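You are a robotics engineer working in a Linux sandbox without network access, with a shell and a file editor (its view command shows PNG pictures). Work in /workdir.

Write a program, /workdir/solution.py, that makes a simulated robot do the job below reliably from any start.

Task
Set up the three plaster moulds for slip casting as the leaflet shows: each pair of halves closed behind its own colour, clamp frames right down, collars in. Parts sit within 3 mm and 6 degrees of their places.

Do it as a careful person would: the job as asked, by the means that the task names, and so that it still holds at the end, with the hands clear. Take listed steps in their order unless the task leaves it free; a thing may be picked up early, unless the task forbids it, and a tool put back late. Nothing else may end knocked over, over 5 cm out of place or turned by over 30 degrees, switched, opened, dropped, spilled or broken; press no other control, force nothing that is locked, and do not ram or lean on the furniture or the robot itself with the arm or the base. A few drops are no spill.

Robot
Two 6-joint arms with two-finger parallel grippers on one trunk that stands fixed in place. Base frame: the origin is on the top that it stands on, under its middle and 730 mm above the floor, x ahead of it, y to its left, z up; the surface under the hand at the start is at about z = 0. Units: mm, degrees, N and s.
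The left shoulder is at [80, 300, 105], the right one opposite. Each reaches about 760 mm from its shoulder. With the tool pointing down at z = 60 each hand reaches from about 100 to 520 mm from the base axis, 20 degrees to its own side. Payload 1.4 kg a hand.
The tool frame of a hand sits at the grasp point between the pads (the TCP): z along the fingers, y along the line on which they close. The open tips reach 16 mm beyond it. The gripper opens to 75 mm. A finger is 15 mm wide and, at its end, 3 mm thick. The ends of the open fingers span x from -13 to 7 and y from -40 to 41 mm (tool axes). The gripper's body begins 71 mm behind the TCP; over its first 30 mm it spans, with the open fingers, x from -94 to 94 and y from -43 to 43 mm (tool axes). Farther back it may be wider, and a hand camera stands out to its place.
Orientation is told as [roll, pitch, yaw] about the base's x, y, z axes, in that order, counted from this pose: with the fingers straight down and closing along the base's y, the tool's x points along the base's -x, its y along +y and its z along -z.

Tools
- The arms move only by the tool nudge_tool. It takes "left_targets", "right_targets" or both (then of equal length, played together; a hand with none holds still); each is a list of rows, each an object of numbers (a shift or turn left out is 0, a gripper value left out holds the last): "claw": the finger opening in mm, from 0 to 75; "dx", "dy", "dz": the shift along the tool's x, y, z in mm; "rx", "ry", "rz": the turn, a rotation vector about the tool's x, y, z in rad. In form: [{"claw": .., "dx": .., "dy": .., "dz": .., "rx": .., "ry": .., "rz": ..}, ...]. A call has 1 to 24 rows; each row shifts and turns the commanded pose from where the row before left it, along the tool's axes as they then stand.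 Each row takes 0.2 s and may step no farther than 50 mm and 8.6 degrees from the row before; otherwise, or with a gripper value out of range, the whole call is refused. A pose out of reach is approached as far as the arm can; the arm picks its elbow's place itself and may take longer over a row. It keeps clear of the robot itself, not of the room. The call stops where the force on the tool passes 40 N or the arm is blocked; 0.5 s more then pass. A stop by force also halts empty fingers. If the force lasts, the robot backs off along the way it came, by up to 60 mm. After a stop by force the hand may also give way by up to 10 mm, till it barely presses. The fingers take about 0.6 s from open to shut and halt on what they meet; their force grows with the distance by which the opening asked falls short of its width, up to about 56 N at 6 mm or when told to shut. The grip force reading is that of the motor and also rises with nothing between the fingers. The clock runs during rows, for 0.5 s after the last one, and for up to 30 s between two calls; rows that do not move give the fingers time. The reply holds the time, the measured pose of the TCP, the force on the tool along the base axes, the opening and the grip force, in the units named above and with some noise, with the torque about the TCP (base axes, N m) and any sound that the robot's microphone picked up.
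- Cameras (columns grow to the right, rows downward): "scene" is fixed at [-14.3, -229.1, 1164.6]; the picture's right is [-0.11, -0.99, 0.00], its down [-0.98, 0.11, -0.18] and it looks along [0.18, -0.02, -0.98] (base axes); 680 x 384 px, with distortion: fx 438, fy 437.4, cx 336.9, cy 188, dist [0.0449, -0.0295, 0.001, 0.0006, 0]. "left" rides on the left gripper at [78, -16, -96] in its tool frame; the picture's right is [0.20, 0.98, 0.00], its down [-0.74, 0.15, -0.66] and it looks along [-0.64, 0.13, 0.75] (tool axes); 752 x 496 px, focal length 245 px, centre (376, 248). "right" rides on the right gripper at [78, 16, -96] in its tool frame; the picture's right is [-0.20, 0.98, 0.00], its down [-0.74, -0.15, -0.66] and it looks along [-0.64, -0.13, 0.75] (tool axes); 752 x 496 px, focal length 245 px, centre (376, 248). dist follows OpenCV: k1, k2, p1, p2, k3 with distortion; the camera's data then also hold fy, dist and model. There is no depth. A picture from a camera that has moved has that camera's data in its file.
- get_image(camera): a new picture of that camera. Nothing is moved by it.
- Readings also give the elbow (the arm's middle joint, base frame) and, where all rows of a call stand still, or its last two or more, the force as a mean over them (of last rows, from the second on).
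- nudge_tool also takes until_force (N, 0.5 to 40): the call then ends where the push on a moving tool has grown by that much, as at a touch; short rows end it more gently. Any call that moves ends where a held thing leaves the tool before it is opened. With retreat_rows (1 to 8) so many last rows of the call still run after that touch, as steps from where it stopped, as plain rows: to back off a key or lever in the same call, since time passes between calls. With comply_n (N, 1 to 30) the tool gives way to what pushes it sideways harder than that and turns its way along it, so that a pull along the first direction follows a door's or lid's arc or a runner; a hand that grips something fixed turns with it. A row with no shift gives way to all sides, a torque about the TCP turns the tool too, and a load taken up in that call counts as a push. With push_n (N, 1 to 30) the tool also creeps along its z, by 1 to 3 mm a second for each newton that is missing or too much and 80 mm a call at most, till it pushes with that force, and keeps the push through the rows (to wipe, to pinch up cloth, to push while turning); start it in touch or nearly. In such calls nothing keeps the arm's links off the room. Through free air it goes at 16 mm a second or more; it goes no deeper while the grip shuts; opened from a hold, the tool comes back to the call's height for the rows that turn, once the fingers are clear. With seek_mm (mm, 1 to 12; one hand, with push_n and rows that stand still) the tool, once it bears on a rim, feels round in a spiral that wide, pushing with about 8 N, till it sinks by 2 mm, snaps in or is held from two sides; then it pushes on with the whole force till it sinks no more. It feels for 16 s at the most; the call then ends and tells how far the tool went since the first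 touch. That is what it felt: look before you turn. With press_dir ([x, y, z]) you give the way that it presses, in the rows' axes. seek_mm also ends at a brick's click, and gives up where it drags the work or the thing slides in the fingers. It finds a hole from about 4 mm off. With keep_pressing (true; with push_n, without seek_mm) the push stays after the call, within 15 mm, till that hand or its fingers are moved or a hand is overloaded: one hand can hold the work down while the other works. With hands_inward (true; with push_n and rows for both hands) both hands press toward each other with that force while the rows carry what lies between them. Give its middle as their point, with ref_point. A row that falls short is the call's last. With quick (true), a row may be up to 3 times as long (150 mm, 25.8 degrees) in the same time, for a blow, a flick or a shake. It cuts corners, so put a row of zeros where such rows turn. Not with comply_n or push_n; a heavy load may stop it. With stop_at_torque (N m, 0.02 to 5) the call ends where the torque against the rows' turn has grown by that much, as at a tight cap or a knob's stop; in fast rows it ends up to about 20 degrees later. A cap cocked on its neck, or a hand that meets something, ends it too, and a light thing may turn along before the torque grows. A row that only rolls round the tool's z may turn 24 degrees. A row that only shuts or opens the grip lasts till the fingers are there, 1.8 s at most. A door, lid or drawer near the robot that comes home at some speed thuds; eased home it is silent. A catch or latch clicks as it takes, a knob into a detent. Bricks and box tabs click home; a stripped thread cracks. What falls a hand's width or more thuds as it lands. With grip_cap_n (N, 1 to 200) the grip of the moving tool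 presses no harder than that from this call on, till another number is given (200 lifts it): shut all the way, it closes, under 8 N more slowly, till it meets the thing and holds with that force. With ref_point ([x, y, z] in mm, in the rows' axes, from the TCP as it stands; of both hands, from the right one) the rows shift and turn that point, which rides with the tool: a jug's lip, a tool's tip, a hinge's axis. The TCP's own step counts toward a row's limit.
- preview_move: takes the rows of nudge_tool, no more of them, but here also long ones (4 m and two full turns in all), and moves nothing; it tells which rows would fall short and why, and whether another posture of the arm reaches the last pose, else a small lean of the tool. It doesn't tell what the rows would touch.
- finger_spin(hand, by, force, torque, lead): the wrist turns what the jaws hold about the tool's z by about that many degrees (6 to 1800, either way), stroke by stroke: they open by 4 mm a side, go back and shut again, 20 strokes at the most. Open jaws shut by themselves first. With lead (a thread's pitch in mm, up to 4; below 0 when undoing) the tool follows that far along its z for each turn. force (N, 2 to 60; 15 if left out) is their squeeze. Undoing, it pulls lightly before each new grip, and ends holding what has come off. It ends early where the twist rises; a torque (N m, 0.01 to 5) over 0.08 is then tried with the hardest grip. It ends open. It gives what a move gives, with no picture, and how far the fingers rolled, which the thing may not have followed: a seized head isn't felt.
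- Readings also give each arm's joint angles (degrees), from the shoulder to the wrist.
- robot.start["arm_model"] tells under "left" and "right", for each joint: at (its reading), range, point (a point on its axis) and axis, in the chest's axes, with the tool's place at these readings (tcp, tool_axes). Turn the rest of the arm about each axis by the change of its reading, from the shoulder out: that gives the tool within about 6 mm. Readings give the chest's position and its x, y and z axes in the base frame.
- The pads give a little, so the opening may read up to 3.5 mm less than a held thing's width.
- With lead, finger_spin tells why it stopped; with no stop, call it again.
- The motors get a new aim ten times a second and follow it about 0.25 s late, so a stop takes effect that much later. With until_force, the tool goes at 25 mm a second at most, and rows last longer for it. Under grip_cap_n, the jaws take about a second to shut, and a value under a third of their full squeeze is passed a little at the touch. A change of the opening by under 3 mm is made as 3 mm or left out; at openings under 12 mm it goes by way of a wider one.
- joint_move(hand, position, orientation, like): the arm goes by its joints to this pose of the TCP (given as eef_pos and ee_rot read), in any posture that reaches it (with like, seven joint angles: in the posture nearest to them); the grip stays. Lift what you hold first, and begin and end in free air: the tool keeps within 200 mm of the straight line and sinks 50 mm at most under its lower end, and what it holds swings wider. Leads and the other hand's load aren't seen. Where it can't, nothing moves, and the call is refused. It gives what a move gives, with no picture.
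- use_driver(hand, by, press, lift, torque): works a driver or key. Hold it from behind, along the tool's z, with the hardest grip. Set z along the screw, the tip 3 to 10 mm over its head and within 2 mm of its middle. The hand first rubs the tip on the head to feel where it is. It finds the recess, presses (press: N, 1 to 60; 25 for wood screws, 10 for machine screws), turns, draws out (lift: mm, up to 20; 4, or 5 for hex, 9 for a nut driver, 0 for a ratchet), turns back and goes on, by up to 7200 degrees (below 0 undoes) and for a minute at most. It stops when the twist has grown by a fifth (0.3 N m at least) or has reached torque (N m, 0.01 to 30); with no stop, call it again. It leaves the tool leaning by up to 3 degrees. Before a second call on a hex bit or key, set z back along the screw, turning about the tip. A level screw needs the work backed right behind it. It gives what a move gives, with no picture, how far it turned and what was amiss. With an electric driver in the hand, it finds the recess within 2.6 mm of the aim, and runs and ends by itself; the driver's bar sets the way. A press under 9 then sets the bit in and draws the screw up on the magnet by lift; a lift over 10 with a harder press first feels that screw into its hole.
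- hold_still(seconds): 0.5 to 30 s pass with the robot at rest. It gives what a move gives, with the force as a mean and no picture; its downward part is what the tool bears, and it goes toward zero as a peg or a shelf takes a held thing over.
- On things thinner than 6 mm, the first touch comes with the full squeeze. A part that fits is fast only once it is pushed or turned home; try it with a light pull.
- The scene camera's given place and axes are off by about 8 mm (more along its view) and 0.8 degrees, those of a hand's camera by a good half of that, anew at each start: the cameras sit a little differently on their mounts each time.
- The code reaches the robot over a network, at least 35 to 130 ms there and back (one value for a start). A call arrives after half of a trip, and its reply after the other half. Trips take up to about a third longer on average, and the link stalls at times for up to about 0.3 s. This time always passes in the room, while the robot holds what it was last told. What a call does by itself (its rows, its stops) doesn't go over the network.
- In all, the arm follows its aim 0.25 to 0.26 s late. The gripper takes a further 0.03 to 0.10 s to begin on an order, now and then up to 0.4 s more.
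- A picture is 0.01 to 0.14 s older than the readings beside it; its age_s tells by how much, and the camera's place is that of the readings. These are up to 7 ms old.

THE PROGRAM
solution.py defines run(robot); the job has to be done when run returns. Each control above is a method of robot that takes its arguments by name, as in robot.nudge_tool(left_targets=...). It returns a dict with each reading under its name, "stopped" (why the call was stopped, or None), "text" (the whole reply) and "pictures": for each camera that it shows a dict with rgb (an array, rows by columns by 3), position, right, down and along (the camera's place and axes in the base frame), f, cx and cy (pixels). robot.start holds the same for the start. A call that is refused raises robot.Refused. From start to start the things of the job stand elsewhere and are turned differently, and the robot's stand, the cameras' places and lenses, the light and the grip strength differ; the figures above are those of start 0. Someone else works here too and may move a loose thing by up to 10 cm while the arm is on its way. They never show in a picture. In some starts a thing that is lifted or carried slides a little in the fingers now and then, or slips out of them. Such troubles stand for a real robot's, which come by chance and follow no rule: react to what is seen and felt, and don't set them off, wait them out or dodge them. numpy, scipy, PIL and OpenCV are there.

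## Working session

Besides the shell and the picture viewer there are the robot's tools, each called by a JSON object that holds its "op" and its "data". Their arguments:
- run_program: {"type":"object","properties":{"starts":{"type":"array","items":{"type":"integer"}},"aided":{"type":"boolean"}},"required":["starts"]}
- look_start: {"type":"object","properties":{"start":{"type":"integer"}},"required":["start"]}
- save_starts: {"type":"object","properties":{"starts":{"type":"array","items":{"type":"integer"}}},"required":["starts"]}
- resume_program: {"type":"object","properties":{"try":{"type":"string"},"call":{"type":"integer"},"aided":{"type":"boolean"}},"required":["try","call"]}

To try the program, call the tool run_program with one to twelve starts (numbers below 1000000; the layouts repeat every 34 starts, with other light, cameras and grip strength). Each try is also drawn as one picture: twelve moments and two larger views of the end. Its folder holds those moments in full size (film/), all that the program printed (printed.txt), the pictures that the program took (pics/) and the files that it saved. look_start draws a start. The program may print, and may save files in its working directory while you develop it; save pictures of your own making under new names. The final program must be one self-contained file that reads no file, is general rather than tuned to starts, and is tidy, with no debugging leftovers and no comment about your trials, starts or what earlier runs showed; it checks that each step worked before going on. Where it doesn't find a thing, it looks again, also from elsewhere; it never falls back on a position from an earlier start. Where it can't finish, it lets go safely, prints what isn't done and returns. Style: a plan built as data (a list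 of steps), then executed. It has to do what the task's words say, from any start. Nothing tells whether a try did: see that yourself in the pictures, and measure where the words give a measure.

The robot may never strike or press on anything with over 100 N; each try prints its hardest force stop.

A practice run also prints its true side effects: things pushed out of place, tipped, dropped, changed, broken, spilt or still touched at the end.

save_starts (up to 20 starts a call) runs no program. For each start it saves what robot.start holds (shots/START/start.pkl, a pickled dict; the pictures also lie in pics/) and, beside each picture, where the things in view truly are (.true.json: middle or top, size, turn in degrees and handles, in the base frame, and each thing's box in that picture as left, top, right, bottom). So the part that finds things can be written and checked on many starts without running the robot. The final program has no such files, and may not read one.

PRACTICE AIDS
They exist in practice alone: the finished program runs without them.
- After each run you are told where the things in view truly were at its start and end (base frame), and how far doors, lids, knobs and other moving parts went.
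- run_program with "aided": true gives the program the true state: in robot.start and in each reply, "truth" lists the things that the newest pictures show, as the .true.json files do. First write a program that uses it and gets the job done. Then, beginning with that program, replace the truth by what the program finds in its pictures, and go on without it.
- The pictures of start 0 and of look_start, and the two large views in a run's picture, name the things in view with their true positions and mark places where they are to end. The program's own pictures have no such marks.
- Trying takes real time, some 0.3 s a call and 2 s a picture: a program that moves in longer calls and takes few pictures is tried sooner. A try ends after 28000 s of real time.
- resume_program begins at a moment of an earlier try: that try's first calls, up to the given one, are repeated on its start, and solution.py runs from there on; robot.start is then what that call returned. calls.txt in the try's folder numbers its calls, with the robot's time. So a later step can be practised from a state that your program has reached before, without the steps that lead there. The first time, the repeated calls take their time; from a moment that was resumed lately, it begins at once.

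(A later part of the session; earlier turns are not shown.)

```bash
cd /workdir && cat src/g_plan.py
```

```text
# ---------------------------------------------------------------- grips, obstacles and routes

BITE = np.array([0, 0, 10.0])     # the point between the fingertips that a grip is aimed by (tool axes)


def surface(solids, spacing):
    """Points that cover the surfaces of convex solids."""
    points = []
    for corners in solids:
        for a, b, c in corners[ConvexHull(corners).simplices]:
            count = math.ceil(2 * max(norm(a - b), norm(a - c), norm(b - c)) / spacing)
            i, j = np.triu_indices(count + 1)
            points.append(a + np.outer(i / count, b - a) + np.outer(1 - j / count, c - a))
    points = np.vstack([*solids, *points])
    firsts = np.unique(np.round(points / spacing), axis=0, return_index=True)[1]
    return np.unique(np.vstack([*solids, points[firsts]]), axis=0)


@functools.cache
def hand_points(opening):
    """Points on the fingers, the gripper's body, its motor and its camera (tool axes)."""
    solids = gripper_solids(opening)
    body = [box((-88, 11), (-48, 48), (-106, -68)), box((8, 93), (-30, 30), (-125, -81)),
            drum([(36, -215), (36, -106)], 8) - 45 * X]
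    return np.vstack([surface(solids[0:10:5], 5), surface(solids[1:5] + solids[6:10], 13), surface(body, 20)])


@functools.cache
def shape_points(shape):
    return surface(shape.corners, 9)


FETCH = 2.0                       # the cost of a grip that will do to fetch a thing, but not to fit it


@dataclass(eq=False)
class Grip:
    pose: np.ndarray          # the tool in the thing's axes
    width: float
    cost: float

    @property
    def opening(self):
        return self.width + 15


def grip_at(point, lean, flip, width, cost=0.0, across=Y, up=Z):
    """The fingers close across one of the thing's axes; the hand comes from another and leans about the first."""
    turn = np.column_stack([np.cross(across, up), across, up]) @ turns(1, lean * DEG) @ TOOL_DOWN
    turn = turn @ turns(2, flip * math.pi)
    return Grip(pose(np.asarray(point, float) - turn @ BITE, turn), width, cost)


def half_grips(height):
    found, step = [], height - SHOULDER
    for lean, flip in itertools.product(range(-180, 180, 10), (0, 1)):
        if abs(lean) <= 50:
            found += [grip_at((x, 0, step - 8), lean, flip, 56, cost) for x, cost in ((-14, 0), (-19, 0.2))]
        if abs(lean) >= 40:
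            found.append(grip_at((-14 + 3 * np.sign(lean), 0, step - 9), lean, flip, 56, 0.1))
        if abs(lean) in (0, 30, 50, 60, 90, 120, 140):
            cost = 0.6 if 50 <= abs(lean) <= 60 else FETCH
            found.append(grip_at((-12.5 + np.sign(lean), 0, height - 10), lean, flip, 50, cost))
    for side, flip, lean in itertools.product((-1, 1), (0, 1), range(-40, 41, 20)):
        found.append(grip_at((-12.5, 17 * side, height - 11), lean, flip, 25, FETCH, -X))
        found += [grip_at((x, 19 * side, height / 2), lean, flip, height, FETCH, Z, up)
                  for x, up in ((-11, X), (-15, -X)) if height < 60]
    return found + [grip_at((-14, 22 * side, step - 9), lean * side, side < 0, 30, FETCH, -X)
                    for side in (-1, 1) for lean in (42, 46, 50, 70, 90)]


@functools.cache
def grips(shape):
    top, leans = shape.outline[:, 2].max(), range(-40, 41, 10)
    if shape in PAIR_SHAPES.values():
        return [grip_at((0, 0, top - 10), lean, flip, 50, across=-X) for lean in leans for flip in (0, 1)]
    if shape in HALF_SHAPES.values():
        return half_grips(top)
    width, heights, middle, offsets = {FOOT_SHAPE: (56, (15, 18), 7, (-17, 17)),
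                                       FRAME_SHAPE: (58, (9.5, 13), 8, (-17, 17)),
                                       COLLAR_SHAPE: (42, (17, 20), 14, ())}[shape]
    found = [grip_at((0, 0, height + abs(lean) / 12), lean, 0, width, cost)
             for lean in leans for height, cost in zip(heights, (0, 0.8))]
    found += [grip_at((x, 0, heights[0] + abs(lean) / 12 - 2), lean, 0, width, FETCH)
              for lean in range(-60, 61, 15) for x in offsets]
    steep = [side * lean for side in (-1, 1) for lean in (45, 50, 70, 90, 110, 130, 135, 140, 160)] + [180]
    return found + [grip_at((0, 0, heights[0] if abs(lean) < 60 else middle), lean, 0, width, 0.5) for lean in steep]


def overhang(grip, shape, below):
    """How far the fingers stand out over a half's parting face, below some height."""
    points = apply(grip.pose, hand_points(grip.width))
    return points[points[:, 2] < below, 0].max(initial=-99)


def raster(solids, step, heights):
    """Raises a height map to the tops of convex solids."""
    for corners in solids:
        planes = ConvexHull(corners).equations
        low = np.maximum((corners.min(0)[:2] - CORNER) // step, 0).astype(int)
        high = np.minimum((corners.max(0)[:2] - CORNER) // step + 2, heights.shape).astype(int)
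        if (high > low).all():
            cells = CORNER + step * (low + np.moveaxis(np.indices(high - low), 0, -1))
            slope = np.where(np.abs(planes[:, 2]) < 1e-4, 1e-4, planes[:, 2])
            levels = -(cells @ planes[:, :2].T + planes[:, 3] - 0.5) / slope
            top, bottom = levels[..., slope > 0].min(-1), levels[..., slope < 0].max(-1)
            patch = heights[low[0]:high[0], low[1]:high[1]]
            np.maximum(patch, np.where(top >= bottom, top, 0), out=patch)
    return heights


class Terrain:
    """Height maps of what the hand has to keep clear of, each with a wider margin than the one before."""
    STEP, MARGINS, COSTS = 2.0, (0, 2, 6, 12), (np.inf, 9.0, 3.0, 0.6, 0.0)

    def __init__(self, sight, without=(), resting_arm=None):
        def heights(solids):
            return raster(solids, self.STEP, np.zeros(EXTENT * int(CELL / self.STEP), np.float32))

        def placed(things):
            return [apply(thing.pose, corners) for thing in things for corners in thing.shape.corners]

        things = [thing for thing in sight.world.things if thing not in without and not thing.absent]
        floors = [thing for thing in things if thing.shape in (BOARD_SHAPE, BED_SHAPE)]
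        self.floor = heights(placed(floors) + [base_solids(arm.linkage)[1] for arm in sight.world.arms])
        self.parts = heights(placed(set(things) - set(floors) - {sight.leaflet}))
        fixed = placed([sight.leaflet]) + TRUNK + [base_solids(arm.linkage)[0] for arm in sight.world.arms]
        if resting_arm:
            fixed += robot_solids(resting_arm.linkage, resting_arm.q)
            fixed.append(apply(sight.world.tool(resting_arm), box((-95, 95), (-65, 65), (-130, 16))))
        fixed = grown(heights(fixed), 4)
        cloth = cv2.resize(sight.cloth, self.floor.shape[::-1], interpolation=cv2.INTER_NEAREST)
        self.maps = []
        for margin in self.MARGINS:
            solid = np.maximum(grown(np.maximum(self.parts, fixed), margin // 2), grown(cloth, min(6, 2 * margin - 12)))
            self.maps.append(np.maximum(grown(self.floor, 1) + 0.5 + margin / 8, solid + margin * (solid > 0)))
        self.wide = grown(self.maps[1], 18)

    def at(self, heights, points):
        cells = np.clip((points[..., :2] - CORNER) / self.STEP + 0.5, 0, np.array(heights.shape) - 1).astype(int)
        return heights[cells[..., 0], cells[..., 1]]

    def cost(self, tools, points):
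        """For each pose of the tool, the cost of how near the points (tool axes) come to anything."""
        there = points @ tools[:, :3, :3].transpose(0, 2, 1) + tools[:, None, :3, 3]
        return np.take(self.COSTS, sum((there[..., 2] > self.at(heights, there)).all(1) for heights in self.maps))

    def spares_arm(self, linkage, postures):
        """Whether the forearm stays clear in each posture."""
        points = linkage.chain(postures)[0]
        there = np.linspace(points[:, 1], points[:, 2], 7, axis=1)
        return (there[..., 2] - 38 > self.at(self.wide, there)).all(1)


def grown(heights, cells):
    return cv2.dilate(heights, disc(cells)) if cells >= 0 else cv2.erode(heights, disc(-cells))


def upward(tools):
    """The way that comes nearest to straight up and still runs along the pads."""
    closing = tools[..., :3, 1]
    return unit(Z - closing * closing[..., 2:])


def raised(tools, by):
    higher = tools.copy()
    higher[..., :3, 3] += upward(tools) * by
    return higher


def reading(world, arm, tools):
    """About the postures in which the arm truly takes these poses."""
    offsets, _, stand = world.errors[arm.hand][:3]
    return arm.linkage.solve(pose(arm.linkage.base) @ inv(stepped(pose(arm.linkage.base), stand)) @ tools) - offsets


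def headroom(world, arm, postures, points):
    """In each posture, how far the points (tool axes) are read to stay from the trunk and from the arms' stands."""
    tools = arm.linkage.tool(postures)
    there, gaps = points @ tools[:, :3, :3].transpose(0, 2, 1) + tools[:, None, :3, 3], []
    for base, plate in [(0 * X, 0), *((other.linkage.base, 80) for other in world.arms)]:
        x, y, z = np.moveaxis(there - base, -1, 0)
        gaps.append(np.sqrt(x ** 2 + y ** 2 + np.maximum(0, z - 122) ** 2) - 18)
        gaps.append(np.sqrt(x ** 2 + np.maximum(0, np.abs(y) - plate) ** 2 + np.maximum(0, z - 24) ** 2))
    return np.min(gaps, (0, 2))


def shunning(arm, tools):
    """The cost of poses like those that did not work out."""
    return sum(2.5 * (((tools[:, :3, :3] * tool[:3, :3]).sum((1, 2)) > 1 + 2 * math.cos(13 * DEG))
                      & (np.linalg.norm(tools[:, :3, 3] - tool[:3, 3], axis=1) < 15)) for tool in arm.shunned)


def reach_cost(world, arm, tools, rise):
    """How awkward it is for an arm to take these poses and to rise from them; half of the rise is a must."""
    low, high = reading(world, arm, tools), reading(world, arm, raised(tools, rise))
    room, spare = arm.linkage.room(low) / DEG, arm.linkage.room(high) / DEG + 2
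    with np.errstate(invalid="ignore"):
        cost = (1 + tools[..., 2, 2]) * 5 + np.maximum(0, 12 - np.minimum(room, spare)) / 6 + np.maximum(0, 4 - spare)
        return np.where((room > 4) & (room + spare > 8), cost + np.maximum(0, 2.2 - low[..., 2] / (20 * DEG)), np.inf)


@dataclass
class Move:
    """One pick and the placement that follows it."""
    arm: Arm
    grip: Grip
    twin: np.ndarray          # which of the thing's like sides the grip is counted from
    goal: np.ndarray          # where the thing ends, counted from that side
    final: bool
    cost: float


@dataclass
class Holds:
    """The ways to hold a thing at a place."""
    place: np.ndarray
    costs: np.ndarray         # by arm, side and grip
    vetted: set = field(default_factory=set)


class Router:
    """Finds the cheapest chain of grips that takes a thing to a goal, setting it down on the way if need be.

    A daring one lets the hand come very near to other things, and sets a thing down as aslant as it lies.
    """
    RELAY = 4.0

    def __init__(self, sight, thing, risk, daring=False):
        self.sight, self.world, self.thing, self.shape = sight, sight.world, thing, thing.shape
        self.risk, self.daring = risk, daring
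        self.terrain, self.grips = Terrain(sight, thing.members), grips(thing.shape)
        self.twins = thing.shape.twins[::2 if len(thing.shape.twins) > 4 else 1]
        self.sides = self.twins[:, None] @ np.array([grip.pose for grip in self.grips])
        self.rise = 30 + self.shape.radius / 2
        points = apply(thing.pose, shape_points(thing.shape))
        sunk = np.clip((self.terrain.at(self.terrain.floor, points) - points[:, 2]).max() - 0.5, 0, 8)
        self.first = Holds(thing.pose, self.costs(shifted(thing.pose, sunk * Z), self.terrain))
        self.stops = None

    def reach(self, places, open_=True):
        """Costs by place, arm, side and grip, as far as the arms' reach goes."""
        tools = places[:, None, None] @ self.sides
        own = np.array([grip.cost for grip in self.grips])
        costs = np.full((len(places), 2) + self.sides.shape[:2], np.inf)
        for i, arm in enumerate(self.world.arms):
            near = (tools[..., 2, 2] < -0.45) & (np.linalg.norm(tools[..., :3, 3] - arm.linkage.base, axis=-1) < 640)
            costs[:, i][near & open_] = reach_cost(self.world, arm, tools[near & open_], self.rise)
        return costs + own / 2

    def costs(self, place, terrain, least=15):
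        """Costs by arm, side and grip of holding the thing at a place, with some headroom at least."""
        costs = self.reach(place[None])[0]
        for g in np.flatnonzero(np.isfinite(costs).any((0, 1))):
            tools, points = place @ self.sides[:, g], hand_points(self.grips[g].opening)
            nearness = np.maximum(terrain.cost(tools, points), terrain.cost(raised(tools, 25), points))
            costs[:, :, g] += np.where(nearness <= terrain.COSTS[2 - self.daring], nearness, np.inf)
        for own, arm in zip(costs, self.world.arms):
            open_ = np.isfinite(own)
            tools = place @ self.sides[open_]
            postures = reading(self.world, arm, tools)
            gaps = headroom(self.world, arm, postures, hand_points(70)[::3])
            own[open_] += np.where(terrain.spares_arm(arm.linkage, postures) & (gaps > least),
                                   np.maximum(0, 70 - gaps) / 8 + shunning(arm, tools), np.inf)
        return costs

    def lay_out_stops(self):
        """Poses in which the thing could be set down on free, level ground: as it lies now, or more upright."""
        terrain, shape = self.terrain, self.shape
        spots = np.column_stack([GRID[::7, ::7].reshape(-1, 2), np.zeros(GRID[::7, ::7].size // 2)])
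        depth = on_board(self.sight.board.pose, spots)
        spots[:, 2] = BOARD * (depth > 0)
        taken = grown(np.maximum(terrain.floor, terrain.maps[1] - 2), int(shape.radius / 2) + 6)
        spots = spots[(terrain.at(taken, spots) < spots[:, 2] + 1.5) & (np.abs(depth) > shape.radius) & (depth > -130)
                      & (spots[:, 0] > 90) & (np.hypot(spots[:, 0], spots[:, 1]) > 170)
                      & np.all([np.linalg.norm(spots - arm.linkage.base, axis=1) > 160 for arm in self.world.arms], 0)]
        now, stops, table = shape.up(self.thing.pose), [], []
        ups = [up for up in shape.ups + shape.tumbles
               if up[2] > now[2] + 0.1 or (self.twins[:, :3, :3] @ up @ now).max() > 0.96]
        for up in ups + [self.thing.pose[2, :3]] * self.daring:
            for yaw in range(0, 360 // len(self.twins) if abs(up[2]) > 0.99 else 360, 20):
                place = resting(shape, up, yaw * DEG)
                lowest = [[(hand_points(grip.width) @ tool[2, :3]).min() + tool[2, 3]
                           for grip, tool in zip(self.grips, side)] for side in place @ self.sides]
                stops.append(np.array([shifted(place, spot) for spot in spots]).reshape(-1, 4, 4))
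                table.append(self.reach(stops[-1], np.array(lowest) > 0.8).min(2).reshape(-1, 2 * len(self.grips)))
        self.stops, self.table, self.checked = np.vstack(stops), np.vstack(table), {}
        self.detours = np.linalg.norm(self.stops[:, :2, 3] - self.thing.pose[:2, 3], axis=1) / 1000

    def vet(self, holds, hold):
        """Adds the risk of meeting the robot's own body to a hold's cost, once; tells whether there is any."""
        i, g = divmod(hold, len(self.grips))
        index = i, holds.costs[i, :, g].argmin(), g
        if index in holds.vetted:
            return False
        holds.vetted.add(index)
        risk = self.risk(self.world.arms[i], holds.place @ self.sides[index[1:]], self.grips[g].opening)
        holds.costs[index] += risk
        return risk > 0

    def cheapest(self, last):
        """The cheapest chain of holds and stops, and its cost."""
        start, end = self.first.costs.min(1).ravel(), last.costs.min(1).ravel()
        if (start + end).min() <= start.min() + end.min() + self.RELAY:
            return [int((start + end).argmin())], (start + end).min()
        if self.stops is None:
            self.lay_out_stops()
        return self.search(start, end)

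    def route(self, last):
        """The first move of the cheapest chain that ends with one of these holds; None if there is none."""
        while True:
            chain, cost = self.cheapest(last)
            if not np.isfinite(cost):
                return None
            if not (self.vet(self.first, chain[0]) or self.vet(last, chain[-1])):
                break
        i, g = divmod(chain[0], len(self.grips))
        end = last if len(chain) == 1 else self.checked[chain[1]]
        return Move(self.world.arms[i], self.grips[g], self.twins[self.first.costs[i, :, g].argmin()],
                    end.place @ self.twins[end.costs[i, :, g].argmin()], len(chain) == 1, float(cost))

    def stop(self, index):
        return Holds(self.stops[index], self.costs(self.stops[index], self.terrain, 65))

    def refuge(self, move, away=0):
        """The nearest good place, so far away at least, to set the thing down from a move's grip; or None."""
        self.lay_out_stops()
        i, g = self.world.arms.index(move.arm), self.grips.index(move.grip)
        estimates, best = self.table[:, i * len(self.grips) + g] + 3 * self.detours, (np.inf, None)
        estimates[self.detours < away / 1000] = np.inf
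        for stop in np.argsort(estimates)[:40]:
            if estimates[stop] >= best[0]:
                break
            costs = self.stop(stop).costs[i, :, g] + 3 * self.detours[stop]
            if costs.min() < best[0]:
                best = costs.min(), self.stops[stop] @ self.twins[costs.argmin()]
        return best[1]

    def removal(self):
        """A move that takes the thing out of the way; None if there is none."""
        move = self.route(self.first)
        place = move and self.refuge(move, 70)
        return None if place is None else replace(move, goal=place, final=False)

    def search(self, start, end):
        """The cheapest chain of grips and stops; a stop is checked for obstacles once a chain passes it."""
        while True:
            holds, rests = [start], []
            for _ in range(4 if len(self.stops) else 0):
                rests.append((holds[-1] + self.table).min(1) + self.detours + self.RELAY)
                holds.append((rests[-1][:, None] + self.table).min(0))
            totals = np.array(holds) + end
            count, grip = np.unravel_index(totals.argmin(), totals.shape)
            chain = [int(grip)]
            for level in reversed(range(count)):
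                stop = int((rests[level] + self.table[:, chain[0]]).argmin())
                chain = [int((holds[level] + self.table[stop]).argmin()), stop] + chain
            fresh = set(chain[1::2]) - set(self.checked)
            if not fresh or not np.isfinite(totals.min()):
                return chain, totals.min()
            for stop in fresh:
                self.checked[stop] = self.stop(stop)
                self.table[stop] = self.checked[stop].costs.min(1).ravel()


def aloft(linkage, q, height, inward=1.0):
    """A posture like q, but with the hand at least so high; it leans outward as far as that needs."""
    tool, swing = linkage.tool(q), turns(2, q[0])
    place = tool[:3, 3] + Z * max(0, height - tool[2, 3])
    out = (place - linkage.base) @ swing[:, 0]
    tries = [pose(place - swing[:, 0] * (out - min(out, max(170, out * inward)) + nearer),
                  rot(-swing[:, 1] * lean * DEG) @ tool[:3, :3])
             for nearer in (0, 40, 80, 130) for lean in (0, 5, 10, 15, 20, 25, 30, 40, 55, 70)]
    postures = linkage.solve(np.array(tries))
    return postures[np.argmax(linkage.room(postures) > 3 * DEG)]


def transits(world, terrain, arm, goal, points, lowest=0):
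    """Paths to the goal posture that are safe for the points (tool axes); the low and clear ones come first."""
    linkage, error = arm.linkage, inv(arm.linkage.tool(arm.link)) @ world.tool(arm)
    ways, tight = itertools.product((1.0, 0.6), (0, 70, 95, 120, 145, 170, 200, 230, 270)), []
    for inward, height in sorted(ways, key=lambda way: way[1] < lowest):
        path = [aloft(linkage, q, height, inward) for q in (arm.link, goal) if height] + [goal]
        if inward < 1:
            path = [aloft(linkage, arm.link, height), *path[:-1], aloft(linkage, goal, height), goal]
        knots = [arm.link, *path]
        postures = np.vstack([np.linspace(a, b, 2 + int(np.abs(b - a).max() / (3 * DEG)))
                              for a, b in zip(knots, knots[1:])])
        if all(linkage.room(q) > 0 for q in path) and terrain.spares_arm(linkage, postures).all():
            tools = linkage.tool(postures) @ error
            apart = tools[:, None, :3, 3] - tools[[0, -1], :3, 3]
            ends, aside = (np.linalg.norm(apart[..., :axes], axis=2).min(1) for axes in (3, 2))
            tools[:, 2, 3] -= np.clip(ends / 4 - 2, -2, 12)
            costs = terrain.cost(tools, points)
            costs[(aside < 10) & np.isfinite(costs)] = 0      # straight over its ends, a path has no choice
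            costs = np.where((ends < 25) & np.isinf(costs), 2 + (aside > 10) * 10, costs)
            if not costs.any():
                yield path
            elif np.isfinite(costs).all():
                tight.append((costs.max() + costs.mean(), path))
    yield from (path for _, path in sorted(tight, key=lambda option: option[0]))


def lookout(linkage, swing, out, height, lean, roll):
    """A posture high over the table; swing and roll count toward the arm's own side."""
    side = np.sign(linkage.base[1])
    turn = turns(2, side * swing * DEG)
    q = linkage.solve(pose(linkage.base + turn @ (out, 0, height), turn @ turns(1, -lean * DEG) @ TOOL_DOWN))
    return np.r_[q[:5], side * roll * DEG]


def viewpoints(world, terrain, spot, count, arms):
    """Arms and postures from which a hand camera sees a spot well, each from another side."""
    options = []
    for arm in arms:
        family = np.array([lookout(arm.linkage, swing, out, *level, roll)
                           for swing in range(-105, 106, 15) for out in range(170, 411, 60)
                           for level in ((200, 14), (160, 8), (160, 25)) for roll in range(-110, 111, 55)])
        family = family[arm.linkage.room(family) > 3 * DEG]
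        tools = arm.linkage.tool(family + world.errors[arm.hand][0])
        rays = spot - (tools @ arm.mount)[:, :3, 3]
        own = (rays[:, None] @ tools[:, :3, :3])[:, 0]
        good = (np.abs(np.arctan2(-own[:, 0], own[:, 2]) - 21 * DEG) < 9 * DEG) & (np.abs(own[:, 1]) < 0.4 * own[:, 2])
        if good.any():
            good[good] = (terrain.cost(tools[good] - 15 * np.outer(np.eye(4)[2], np.eye(4)[3]), hand_points(75)) == 0) \
                & terrain.spares_arm(arm.linkage, family[good])
        options += [(arm, q, ray) for q, ray in zip(family[good], rays[good])]
    chosen = []
    while options and len(chosen) < count:
        options.sort(key=lambda o: norm(o[2]) - 250 * min([angle(o[2], c[2]) for c in chosen] + [0.7]))
        chosen.append(options.pop(0))
    return [(arm, q) for arm, q, _ in chosen]
```

```bash
cd /workdir && cat src/c_fit.py && cat common.py && grep -n "==" runs/023_start238/log.txt | tail -32
```

```text
# ---------------------------------------------------------------- fitting shapes to pictures

def blocked(planes, eye, points, margin=0.45):
    """Which of the points a convex body hides from the eye."""
    at_eye = planes[:, :3] @ eye + planes[:, 3] + margin
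    at_point = points @ planes[:, :3].T + planes[:, 3] + margin
    with np.errstate(divide="ignore", invalid="ignore"):
        crossing = at_eye / (at_eye - at_point)
    enters = np.where(at_eye > 0, np.where(at_point > 0, 2.0, crossing), 0).max(1)
    leaves = np.where((at_eye <= 0) & (at_point > 0), crossing, 1).min(1)
    return enters < leaves


def visible_edges(shape, eye):
    """Points, tangents and weights of the edges that show from an eye given in the shape's axes."""
    view = unit(eye - shape.points)
    a, b = (view * shape.faces).sum(1), (view * shape.others).sum(1)
    front, back = np.maximum(a, b), np.minimum(a, b)
    rim = back < 0.0
    keep = (front > 0.12) & (rim | ((back > 0.15) & (shape.weights > 0)))
    points, tangents = shape.points[keep], shape.tangents[keep]
    weights = (np.abs(shape.weights) * np.where(rim, 1, 0.6))[keep]
    for radius, low, high in shape.barrels:
        reach = math.hypot(eye[0], eye[1])
        if reach > radius + 1:
            heights = np.linspace(low + 2, high - 2, 5)
            for turn in math.atan2(eye[1], eye[0]) + np.array([-1, 1]) * math.acos(radius / reach):
                points = np.vstack([points, [(radius * math.cos(turn), radius * math.sin(turn), z) for z in heights]])
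                tangents, weights = np.vstack([tangents, np.tile(Z, (5, 1))]), np.r_[weights, np.ones(5)]
    hidden = np.zeros(len(points), bool)
    for planes in shape.planes:
        hidden |= blocked(planes, eye, points)
    return points[~hidden], tangents[~hidden], weights[~hidden]


def disc(radius):
    return cv2.getStructuringElement(cv2.MORPH_ELLIPSE, (2 * radius + 1, 2 * radius + 1))


PAD = 48
FINE = 64                         # pictures are kept as whole numbers, in this many steps to a grey level


class Picture:
    def __init__(self, data):
        self.rgb = np.asarray(data["rgb"]) if "KEEP" in globals() else None  #DEV
        self.smooth = cv2.GaussianBlur(np.asarray(data["rgb"], np.int16) * FINE, (0, 0), 0.7)
        self.f, self.middle = data["f"], np.array([data["cx"], data["cy"]]) - 0.5
        self.size = np.array(self.smooth.shape[1::-1])
        u, _, vt = np.linalg.svd(np.column_stack([data["right"], data["down"], data["along"]]))
        self.camera = pose(data["position"], u @ vt)
        self.free = np.ones(self.smooth.shape[:2], bool)
        self.responses = None

    def tints(self, gains=1.0):
        """For each pixel: its log ratios of green to red and of blue to green, less the board's; and its brightness."""
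        image = np.minimum(self.smooth * np.float32(gains / FINE), 255)
        red, green, blue = np.moveaxis(np.log(image + 6), 2, 0)
        return green - red + 0.35, blue - green + 0.39, image.max(2)

    def painted(self, solids, seen, grow=0):
        """A mask of where convex solids show."""
        mask = np.zeros(self.free.shape, np.uint8)
        for corners in solids:
            there = apply(seen, corners)
            if there[:, 2].min() > 5:
                outline = cv2.convexHull(self.pixels(there).clip(-9000, 9000).astype(np.float32))
                cv2.fillConvexPoly(mask, (outline * 8).round().astype(np.int32), 1, shift=3)
        if grow:
            mask = cv2.dilate(mask, disc(grow))
        return mask > 0

    def edge_maps(self):
        """For eight directions, how clearly an edge with that normal passes near each pixel."""
        if self.responses is None:
            image = cv2.GaussianBlur(self.smooth.astype(np.float32) / FINE, (0, 0), 0.7)
            gx, gy = (cv2.Sobel(image, -1, *order, scale=1 / 8) for order in ((1, 0), (0, 1)))
            add = np.ones((1, 3), np.float32)
            xx, xy, yy = (cv2.transform(a, add) for a in (gx * gx, gx * gy, gy * gy))
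            least = 1.2 + 0.003 * cv2.transform(image, add)
            strength = np.clip((np.sqrt(xx + yy) / least - 1) / 2.5, 0, 1) * self.free
            maps = []
            for turn in np.arange(8) * math.pi / 8:
                c, s = math.cos(turn), math.sin(turn)
                share = (c * c * xx + 2 * c * s * xy + s * s * yy) / (xx + yy + 1e-6)
                share *= share
                maps.append(cv2.GaussianBlur(strength * share * share, (0, 0), 1.0))
            maps = 127 * np.array(maps)
            maps = (maps - 0.6 * maps.mean(0)).round().astype(np.int8)
            self.responses = np.pad(maps, ((0, 0), (PAD, PAD), (PAD, PAD)))
        return self.responses

    def slide(self, shape, seen, reach, hiders=(), most=140):
        """Slides the shape's outline over the picture; gives the best score and the pose that goes with it."""
        _, pixels, normals, weights = self.edges(shape, seen, hiders)
        if len(pixels) < 12:
            return 0.0, seen
        every = 1 + len(pixels) // most
        pixels, normals, weights = pixels[::every], normals[::every], weights[::every].astype(np.float32)
        reach = int(min(reach, PAD))
        kinds = np.round(np.arctan2(normals[:, 1], normals[:, 0]) / (math.pi / 8)).astype(int) % 8
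        cells = pixels.round().astype(int) + PAD - reach
        windows = np.lib.stride_tricks.sliding_window_view(self.edge_maps(), (2 * reach + 1,) * 2, (1, 2))
        scores = np.tensordot(weights / weights.sum() / 127, windows[kinds, cells[:, 1], cells[:, 0]], 1)
        row, column = np.unravel_index(scores.argmax(), scores.shape)
        middle = pixels.mean(0)
        before, after = self.rays(np.array([middle, middle + (column - reach, row - reach)]))
        depth = apply(seen, shape.centre)[2]
        return float(scores[row, column]), shifted(seen, (after - before) * depth)

    def rays(self, pixels):
        return np.column_stack([(pixels - self.middle) / self.f, np.ones(len(pixels))])

    def pixels(self, points):
        """Where points, given in the camera's axes, show."""
        return self.f * points[:, :2] / np.maximum(points[:, 2:], 1.0) + self.middle

    def shows(self, pixels):
        inside = ((pixels > 3) & (pixels < self.size - 4)).all(1)
        cells = np.where(inside[:, None], pixels, 0).round().astype(int)
        return inside & self.free[cells[:, 1], cells[:, 0]]

    def edges(self, shape, seen, hiders=()):
        """The model's edge points (own axes) with their pixels, image normals and weights."""
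        points, tangents, weights = visible_edges(shape, inv(seen)[:3, 3])
        there = apply(seen, points)
        pixels = self.pixels(there)
        keep = self.shows(pixels) & (there[:, 2] > 20)
        for other, place in hiders:
            back = inv(place)
            for planes in other.planes:
                keep &= ~blocked(planes, back[:3, 3], apply(back, there))
        along = self.pixels(apply(seen, points + tangents)) - pixels
        weights = weights * np.minimum(1, np.linalg.norm(along, axis=1) * shape.spacing / 3)
        normals = unit(along[:, ::-1] * (1, -1))
        return points[keep], pixels[keep], normals[keep], weights[keep]

    def search(self, pixels, normals, reach, count=3):
        """The strongest steps in colour across each edge point: offsets in pixels and strengths from 0 to 1."""
        steps = np.arange(-reach - 2, reach + 3)
        profile = 0
        for side in (-1.3, 0, 1.3):
            at = (pixels + side * normals[:, ::-1] * (1, -1))[:, None] + steps[:, None] * normals[:, None]
            profile = profile + cv2.remap(self.smooth, at.astype(np.float32), None, cv2.INTER_CUBIC,
                                          borderMode=cv2.BORDER_REPLICATE) / (3 * FINE)
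        slope = np.linalg.norm(profile[:, 2:] - profile[:, :-2], axis=2) / 2
        before, here, after = slope[:, :-2], slope[:, 1:-1], slope[:, 2:]
        least = 1.5 + 0.012 * profile[:, 2:-2].mean(2)
        peaks = np.where((here > before) & (here >= after) & (here > least), here, 0)
        where = steps[2:-2] + (before - after) / np.minimum(2 * (before - 2 * here + after), -1e-6)
        best = np.argsort(-peaks, axis=1)[:, :count]
        peaks, least, where = (np.take_along_axis(a, best, 1) for a in (peaks, least, where))
        strength = np.clip((peaks - least) / (3 * least), 0, 1) * np.sqrt(peaks / np.maximum(peaks[:, :1], 1e-6))
        return np.where(peaks > 0, where, 0), strength

    def slopes(self, points, seen, normals):
        """How far each point moves along its image normal for a step of the pose in the camera's axes."""
        there = apply(seen, points)
        scale = self.f / there[:, 2:]
        pull = np.column_stack([normals, -(normals * there[:, :2]).sum(1) / there[:, 2]]) * scale
        return np.hstack([pull, np.cross(there - seen[:3, 3], pull)])


@dataclass
class Fit:
    seen: np.ndarray          # the thing's pose in the camera's axes
    info: np.ndarray          # how sharply the picture alone fixes that pose
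    pull: np.ndarray          # the picture's pull away from it, where a prior held it back
    found: np.ndarray         # the weight of the edges that were found: on its side toward -x, and on the other
    shown: np.ndarray         # the same of all its visible edges

    @property
    def length(self):
        return float(self.shown.sum())

    @property
    def support(self):
        return float(self.found.sum() / max(self.length, 1e-6))

    @property
    def lopsided(self):
        """Whether one of its two sides plainly is not where the fit has it."""
        return bool((self.found + 6 < 0.38 * self.shown).any())


def fit_shape(picture, shape, seen, prior=None, hiders=(), reaches=(6, 4, 2, 2)):
    """Moves a pose until the shape's edges lie on the picture's. The prior is (pose, information)."""
    anchor, stiffness = prior or (seen, np.diag([1 / 30 ** 2] * 3 + [1 / (20 * DEG) ** 2] * 3))
    for reach in reaches:
        points, pixels, normals, weights = picture.edges(shape, seen, hiders)
        if len(points) < 8:
            return Fit(seen, np.zeros((6, 6)), np.zeros(6), np.zeros(2), np.zeros(2))
        where, strength = picture.search(pixels, normals, reach)
        for width in (0.6 * reach, 0.4 * reach, 0.3 * reach):
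            moved = ((picture.pixels(apply(seen, points)) - pixels) * normals).sum(1)
            gaps = where - moved[:, None]
            belief = strength * np.exp(-0.5 * (gaps / width) ** 2)
            choice = belief.argmax(1)[:, None]
            gaps, belief = np.take_along_axis(gaps, choice, 1)[:, 0], np.take_along_axis(belief, choice, 1)[:, 0]
            slopes = picture.slopes(points, seen, normals)
            weighted = slopes.T * (belief * weights / max(1.0, 0.3 * reach) ** 2)
            info, pull = weighted @ slopes, weighted @ gaps
            step = np.linalg.solve(info + stiffness, pull + stiffness @ offset(seen, anchor))
            seen = stepped(seen, step)
    found = np.sqrt(strength) * np.exp(-0.5 * ((where - moved[:, None]) / 0.9) ** 2)
    sides = weights * [points[:, 0] <= 0, points[:, 0] > 0]
    return Fit(seen, info, pull - info @ step, sides @ found.max(1), sides.sum(1))


def track(picture, shape, seen, doubt, hiders=()):
    """Fits a shape near where it is expected; doubt is the covariance of that pose."""
    points, pixels, normals, _ = picture.edges(shape, seen, hiders)
    if len(points) < 8:
        return fit_shape(picture, shape, seen, hiders=hiders, reaches=(2,))
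    slopes = picture.slopes(points, seen, normals)
    bends = slopes - normals @ np.linalg.lstsq(normals, slopes, rcond=0.05)[0]
    sway, bend = (math.sqrt(((s @ doubt) * s).sum(1).mean()) for s in (slopes, bends))
    prior, start = (seen, np.linalg.inv(2 * doubt)), seen
    if sway > 1.2:
        count = int(min(bend ** 2 * 1.5, 60))
        steps = np.random.default_rng(0).multivariate_normal(np.zeros(6), doubt, count)
        across = np.diag([1.0, 1.0, 0, 0, 0, 0]) * (shape.radius < 100)
        tries = [picture.slide(shape, stepped(seen, step - across @ step), 3 + 4 * sway, hiders)
                 for step in [np.zeros(6), *steps]]
        start = max(tries, key=lambda t: t[0])[1]
    reaches = (3, 2, 2) if bend < 0.8 else (5, 3, 2, 2) if bend < 2 else (8, 6, 4, 3, 2, 2)
    return fit_shape(picture, shape, start, prior, hiders, reaches)


def find_mount(picture, hand, opening, given):
    """The camera's true pose on its hand, from where the fingers show; given is its nominal pose."""
    shape, seen = finger_shape(hand, opening), inv(given)
    prior = seen, np.diag([1 / 5.0 ** 2] * 3 + [1 / (0.3 * DEG) ** 2] * 3)
    tries = [picture.slide(shape, shifted(seen, depth * Z), 26) for depth in range(-15, 16, 3)]
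    fit = fit_shape(picture, shape, max(tries, key=lambda t: t[0])[1], prior, reaches=(5, 3, 2, 2))
    return inv(fit.seen)


def find_gains(picture):
    """The gains that undo a camera's colour cast, from the brown board that fills much of its first picture."""
    a, b, light = picture.tints()
    brown = (abs(a) < 0.14) & (abs(a - b) < 0.07) & (abs(light - 130) < 70)
    levels = np.cumsum([0, *(np.median(np.r_[tint[brown], np.zeros(500)]) for tint in (a, b))])
    return np.exp(levels.max() - levels)
exec(open('/workdir/dev.py').read())
def mk(name):
    if 'half' in name: return HALF_SHAPES[{'short':'red','mediu':'green','tall ':'blue'}[name[:5]]]
    return {'casting bed':BED_SHAPE,'mould foot':FOOT_SHAPE,'clamp frame':FRAME_SHAPE,'pouring collar':COLLAR_SHAPE,'mould parts board':BOARD_SHAPE}.get(name)
def tpose(t,s):
    c=s.centre.copy()
    if 'half' in t['name']: c[0]=-12.5
    R=rot(Z*(t['yaw']+(180 if 'half' in t['name'] else 90 if 'board' in t['name'] else 0))*DEG)
    return pose(np.array(t['centre'])-R@c,R)
class Stub:
    def __init__(s,start): s.start=start
def survey_run(r):
    d=pickle.load(open(r+'/log.pkl','rb'));st=d['start'];st['pictures']={h:loadpic(f'{r}/pics/000_{h}.png') for h in HANDS}
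    fs=sorted(glob.glob(r+'/pics/*t.png'))[2:]
    return Stub(st),list(zip(fs,d['log']))
BYNAME={x.name:x for x in [*WANTED,BOARD_SHAPE,LEAFLET_SHAPE,*PAIR_SHAPES.values()]}
class Replay:
    def __init__(s,run):
        s.r=r=glob.glob(f'/workdir/runs/{run}*')[0];s.d=d=pickle.load(open(r+'/log.pkl','rb'));st=d['start'];st['pictures']={h:loadpic(f'{r}/pics/000_{h}.png') for h in HANDS}
        s.arms=[Arm(Stub(st),h) for h in HANDS];s.V={v['n']:v for v in d['views']}
        s.fs=[f for f in sorted(glob.glob(r+'/pics/*t.png'),key=lambda f:int(os.path.basename(f).split('_')[0])) if not os.path.basename(f).startswith('000')]
    def scene(s,k):
        sc=s.d['scenes'][k];W=World(s.arms);W.errors={h:e.copy() for h,e in sc['errors'].items()};S=Sight(None,W);W.covariance*=0.02
        for n,T in sc['things']: W.add(BYNAME[n],T,spread(1,1))
        S.board,S.leaflet=W.things[:2];S.cloth=s.d['scenes'][0]['H'];return W,S
    def view(s,n,opening=75):
        v=s.V[n];a=s.arms[HANDS.index(v['hand'])];a.q,a.lash,a.opening=v['q'],v['lash'],opening;w=View(a,loadpic(s.fs[n]));w.camera=v['camera'];w.n=n;return w
def desc(shape,T): return '%s(%d,%d,%d up%s)'%(shape.name,*apply(T,shape.centre),T[2,:3].round(2))
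1409:== risk right [ 207. -181.  107.] [ 0.1  0.3 -0.9] 0
1410:== risk left [ 103. -156.  126.] [-0.  -0.3 -0.9] 0
1411:== risk right [   3. -144.  109.] [-0.2  0.2 -1. ] 0
1412:== DO collar of the green mould right True 0.80 [ 386. -126.   22.] 10 42
1434:== TROUBLE the collar slipped out
1435:== LOST collar [ 387. -126.  192.]
1451:== SCENE missing []
1454:== risk right [ 102. -161.  125.] [ 0.2  0.1 -1. ] 0
1455:== DO collar of the green mould right True 0.80 [436. -55.  12.] 10 42
1476:== SLID [-4.4 -0.3 -0.7 0.1 -4.6 -0.0]
1517:== RESULT collar of the green mould [-0.4 0.6 0.0 0.0 0.0 -0.0] ['[0.4 0.5 0.2 0.4 0.0 -0.6]', '[0.7 -0.2 0.5 0.7 0.1 -0.7]']
1526:== SEEN foot of the green mould [-0.1 0.9 -1.1 -0.3 -0.2 -0.1] [0.49]
1527:== SEEN closed pair of the green mould [-0.4 0.2 0.3 0.1 0.5 -0.4] [0.77, 0.62]
1528:== SEEN frame of the green mould [0.0 -0.1 0.9 0.8 1.1 -0.5] [0.74, 0.8]
1529:== SEEN collar of the green mould [-0.9 1.6 -0.7 -0.5 0.3 -0.0] [0.64, 0.51]
1530:== DO collar of the blue mould right True 2.00 [394.  28.  22.] 10 42
1606:== RESULT collar of the blue mould [-0.0 -0.2 0.9 0.1 -0.1 -0.0] ['[0.8 1.0 0.4 0.3 0.1 -0.3]', '[0.9 0.6 0.8 0.6 -0.3 -0.3]']
1607:== DO collar of the red mould right True 1.40 [376. 115.  22.] 20 42
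1653:== RESULT collar of the red mould [-0.4 0.0 0.7 0.4 -0.0 -0.0] ['[0.7 0.6 0.5 0.1 0.2 -0.4]', '[0.3 0.2 0.6 0.2 0.2 -0.5]']
1660:== SEEN foot of the red mould [1.1 0.4 -1.0 -0.2 0.3 -0.0] [0.66]
1661:== SEEN closed pair of the red mould [-0.1 0.8 1.0 0.4 0.5 -0.6] [0.69, 0.78]
1662:== SEEN frame of the red mould [-0.3 0.1 0.8 0.9 0.5 -0.7] [0.76, 0.76]
1663:== SEEN collar of the red mould [-0.7 -0.1 0.7 0.3 0.2 -0.0] [0.77, 0.92]
1672:== SEEN foot of the blue mould [0.4 0.5 -1.0 -0.2 0.2 -0.6] []
1673:== SEEN closed pair of the blue mould [0.4 1.2 0.5 0.2 0.3 -0.1] [0.78, 0.73]
1674:== SEEN frame of the blue mould [0.8 1.0 0.7 0.8 0.3 -0.2] [0.9, 0.83]
1675:== SEEN collar of the blue mould [0.1 0.4 1.0 0.1 0.2 0.0] [0.9, 0.87]
1684:== SEEN foot of the green mould [-0.1 0.9 -1.1 -0.3 -0.2 -0.1] []
1685:== SEEN closed pair of the green mould [-0.0 -0.1 -0.2 -0.1 0.5 -0.5] [0.61, 0.83]
1686:== SEEN frame of the green mould [0.6 -0.0 0.1 0.5 0.9 -0.4] [0.86, 0.9]
1687:== SEEN collar of the green mould [-0.8 1.7 -1.7 -0.6 0.4 -0.0] [0.53, 0.66]
1690:== END cpu 232.92
```

```bash
cd /workdir && sed -n 1428,1460p runs/023_start238/log.txt | cut -c1-220; cat x_dev.py | head -80; cat vw.py
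```

```text
closed 40.80 [-0.5 0.0 -0.8 0.3 -0.2 -0.2]
  drive r 7 t1170.8 F [ 0  0 -1] w40.8 behind [-0.3 -1.4 -0.4  0.3 -0.5 -0.4] h [-1 -1 -1  1 -1 -1] 
load 0.91 [-0.6 -0.0 -0.6 -0.0 0.2 0.0]
look 294 board:90 bed:94 red p:66 colla:83 colla:75
travel right [array([ 388., -136.,  200.]), array([  10., -150.,  200.]), array([  10., -150.,  138.])]
  drive r 30 t1174.3 F [ 0 -1  0] w0.0 behind [ 82.7 -38.3  51.9  -9.8  12.9  74.5] h [0 0 0 0 0 0] heard: thud | stopped in row 6 (right hand): the held thing left the tool; the commanded pose is now the measured one
== TROUBLE the collar slipped out
== LOST collar [ 387. -126.  192.]
travel right [array([ 387., -137.,  205.]), array([ 396., -148.,  168.]), array([ 396., -148.,  168.])]
  drive r 10 t1178.1 F [2 0 2] w74.8 behind [ 0.5 -0.9  0.6 -0.9  0.9  0.7] h [ 1 -1  1 -1  1  1] 
look 295 board:90 bed:93
travel right [array([ 395., -148.,  167.]), array([ 386., -170.,  168.]), array([ 386., -170.,  168.])]
  drive r 29 t1185.5 F [-2  0 -2] w74.8 behind [-0.3  0.8 -0.9  1.   0.1  0.5] h [-1  1 -1  1  1  1] 
look 296 board:85 bed:88 frame:93 red p:82 foot:62 frame:84 blue :84
travel right [array([ 388., -171.,  167.]), array([ 308., -115.,  168.]), array([ 308., -115.,  168.])]
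  drive r 16 t1190.6 F [1 0 1] w74.8 behind [ 0.4 -0.7  1.1 -0.8 -0.3 -1. ] h [ 1 -1  1 -1 -1 -1] 
look 297 bed:97 board:96 frame:82 red p:83 colla:92
look 295 board:94 bed:93 colla:76
look 296 board:85 bed:88 frame:92 red p:82 foot:63 frame:85 blue :84
look 297 bed:97 board:99 frame:84 red p:83 colla:92 colla:78
look 295 board:94 bed:93 colla:76
look 296 board:85 bed:88 frame:93 red p:82 foot:63 frame:85 blue :84
look 297 bed:97 board:99 frame:84 red p:83 colla:92 colla:78
== SCENE missing []
travel right [array([ 308., -115.,  170.]), array([ 251., -491.,  205.]), array([ 251., -491.,  205.])]
  drive r 15 t1197.5 F [-2  2 -3] w74.8 behind [ 0.1  1.3 -1.6  1.  -0.1 -0.8] h [-1  1 -1  1  1 -1] 
== risk right [ 102. -161.  125.] [ 0.2  0.1 -1. ] 0
== DO collar of the green mould right True 0.80 [436. -55.  12.] 10 42
travel right [array([ 248., -493.,  204.]), array([435., -64., 120.]), array([435., -64.,  89.])]
  drive r 22 t1206.1 F [3 2 2] w56.8 behind [-0.2 -2.2  2.1 -1.3 -0.5 -0.7] h [ 1 -1  1 -1 -1 -1] 
look 298 colla:71 board:83 colla:92 colla:85
confirm 0.71 1.07
steer [2.4 -7.2 -36.6 0.3 0.0 -0.6] [-0.96 -1.49 10.87 -9.5  -0.27 -0.31] 
import pickle as _pk, time as _tm, traceback as _tb
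_L=dict(f=None,views=[],n=0,scenes=[],drives=[],cap=globals().get('CAP',1750))
def show(e): return '['+' '.join('%.1f'%v for v in np.asarray(e)*[1,1,1,57.3,57.3,57.3])+']'
def log(*a):
    if _L['f']: 
        with np.printoptions(precision=2,suppress=True,linewidth=200): print(*['%.2f'%x if isinstance(x,float) else x for x in a],file=_L['f'],flush=True)
def log_drive(paths,count,r):
    import re
    t=' | '.join(l for l in r.get('text','').splitlines() if l.strip() and not re.match(r'(left_|right_|clock|chest|left joints|right joints)',l))
    if r['clock']>_L.get('cap',1e9): raise RuntimeError('clock cap')
    for a in paths:
        log('  drive',a.hand[0],count,'t%.1f'%r['clock'],'F',np.round(a.force).astype(int),'w%.1f'%a.opening,'behind',(a.behind/DEG).round(1),'h',a.heading.astype(int),t[:400] if t!=_L.get('t') else '');_L['t']=t
        _L['drives'].append(dict(hand=a.hand,q=a.q,behind=a.behind,aim=a.aim.copy(),friction=a.friction.copy(),heading=a.heading,text=r.get('text'),clock=r['clock']))
def note_view(v,r=None):
    v.n=_L['n'];_L['n']+=1
    if r and r.get('truth'): _L.setdefault('truth',{})[v.n]=r['truth']
def log_view(v,fits,hiders):
    if not _L['f']: return
    _L['views'].append(dict(n=v.n,hand=v.hand,q=v.q,lash=v.lash,camera=v.camera,mount=v.mount,fits=[(t.shape.name,f.seen,f.support,f.length,inv(v.camera)@t.pose) for t,f in fits.items()],load=[(s.name,T) for s,T in hiders]))
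    if v.n>21: log('look',v.n,' '.join('%s:%d'%(t.shape.name.replace(' half','')[:5],100*f.support) for t,f in list(fits.items())[:7]))
def log_scene(job,say=1):
    _L['scenes'].append(dict(n=_L['n'],things=[(t.shape.name,t.pose) for t in job.world.things if not t.absent],H=job.sight.cloth if say else None,errors={k:v.copy() for k,v in job.world.errors.items()}))
    if say: log('== SCENE missing',[s.name for s in job.sight.missing()])
_run=globals().get('run')
def run(robot):
    _L['f']=open('log.txt','w');t0=_tm.process_time()
    try: _run(robot)
    except Exception: log('== CRASH',_tb.format_exc());print('CRASH')
    finally:
        log('== END cpu',_tm.process_time()-t0);_pk.dump(dict(views=_L['views'],scenes=_L['scenes'],drives=_L['drives'],truth=_L.get('truth'),start={k:v for k,v in robot.start.items() if k!='pictures'}),open('log.pkl','wb'))
# vw.py run n1,n2,.. [radius|full] [cols] [raw]: overlay of logged fits -> v/a.png
import sys
exec(open('/workdir/common.py').read())
r=glob.glob(f'/workdir/runs/{sys.argv[1]}*')[0];d=pickle.load(open(r+'/log.pkl','rb'));fs=[f for f in sorted(glob.glob(r+'/pics/*t.png'),key=lambda f:int(os.path.basename(f).split('_')[0])) if not os.path.basename(f).startswith('000')]
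names={x.name:x for x in [*WANTED,BOARD_SHAPE,*PAIR_SHAPES.values()]};V={v['n']:v for v in d['views']};ims=[];ns=[int(x) for x in sys.argv[2].split(',')]
R=sys.argv[3] if len(sys.argv)>3 else '110';cols=int(sys.argv[4]) if len(sys.argv)>4 else 2;mode=sys.argv[5] if len(sys.argv)>5 else 'fit'
for n in ns:
    v=V[n];p=Picture(loadpic(fs[n]));items=[(names[f[0]],f[4] if mode=='post' else f[1]) for f in v['fits']]+[(names[a],T) for a,T in v['load']]
    if R=='full': x0,y0,x1,y1=0,0,752,496;sc=1400/cols/752
    else:
        c=p.pixels(apply(inv(v['mount']),[[0,0,22]]))[0];k=int(R);x0,y0=(c-k).astype(int);x1,y1=x0+2*k,y0+2*k;sc=1400/cols/2/k
    im=np.array(Image.fromarray(p.rgb).crop((x0,y0,x1,y1)).resize((round((x1-x0)*sc),round((y1-y0)*sc)),Image.BICUBIC))
    for i,(s,T) in enumerate(items if mode!='raw' else []):
        for q in p.edges(s,T,[it for j,it in enumerate(items) if j!=i and it[0] is not BOARD_SHAPE])[1]:
            cv2.circle(im,tuple(np.round(((q-(x0,y0)+0.5)*sc-0.5)*4).astype(int).tolist()),5 if sc>1.5 else 2,(255,0,255) if i>=len(v['fits']) else (0,255,255),-1,cv2.LINE_AA,2)
    ims.append(np.ascontiguousarray(im[::-1,::-1]))
sheet(ims,'/workdir/v/a.png',cols,[str(n) for n in ns])
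```

```bash
cd /workdir && export OMP_NUM_THREADS=1 OPENBLAS_NUM_THREADS=1 && cat dev.py | head -30 && python vw.py 023_start238 295,297,298,299,300,301 70 3 raw && grep -l "LOST collar" runs/0[12]*/log.txt
```

```text
import glob,json,os,pickle,time
KEEP=1
from PIL import Image
for _f in sorted(glob.glob('/workdir/src/*.py')): exec(compile(open(_f).read(),_f,'exec'))
exec(open('/workdir/x_dev.py').read())
np.set_printoptions(precision=2,suppress=True,linewidth=170)
def loadpic(f):
    d=json.load(open(f[:-4]+'.json'));d['rgb']=np.array(Image.open(f).convert('RGB'));return d
def overlay(pic,items,scale=4,r=None,size=None):
    """items: (shape,seen). returns upright crop"""
    px=np.vstack([pic.edges(s,T)[1] for s,T in items])
    if r=='full': x0,y0,x1,y1=0,0,pic.size[0],pic.size[1]
    else:
        c=(px.min(0)+px.max(0))/2 if len(px) else pic.size/2
        r=r or (int((px.max(0)-px.min(0)).max()/2+10) if len(px) else 100)
        x0,y0=(c-r).astype(int);x1,y1=x0+2*r,y0+2*r
        if size: scale=size/(2*r)
    im=np.array(Image.fromarray(pic.rgb).crop((x0,y0,x1,y1)).resize((round((x1-x0)*scale),round((y1-y0)*scale)),Image.BICUBIC))
    for p in px: cv2.circle(im,tuple(np.round(((p-(x0,y0)+0.5)*scale-0.5)*4).astype(int).tolist()),4 if scale>1.5 else 2,(0,255,255),-1,cv2.LINE_AA,2)
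    return np.ascontiguousarray(im[::-1,::-1])
def sheet(ims,out,cols=4,labels=None):
    h=max(i.shape[0] for i in ims);w=max(i.shape[1] for i in ims)
    M=np.zeros((h*((len(ims)+cols-1)//cols),w*cols,3),np.uint8)
    for k,i in enumerate(ims):
        i=i.copy()
        if labels: cv2.putText(i,labels[k],(3,13),0,0.45,(0,255,0),1,cv2.LINE_AA)
        M[k//cols*h:k//cols*h+i.shape[0],k%cols*w:k%cols*w+i.shape[1]]=i
    Image.fromarray(M).save(out)
def truths(start):
    th={}
runs/018_start35/log.txt
runs/018_start62/log.txt
runs/020_start141/log.txt
runs/020_start150/log.txt
runs/023_start238/log.txt
runs/023_start256/log.txt
```

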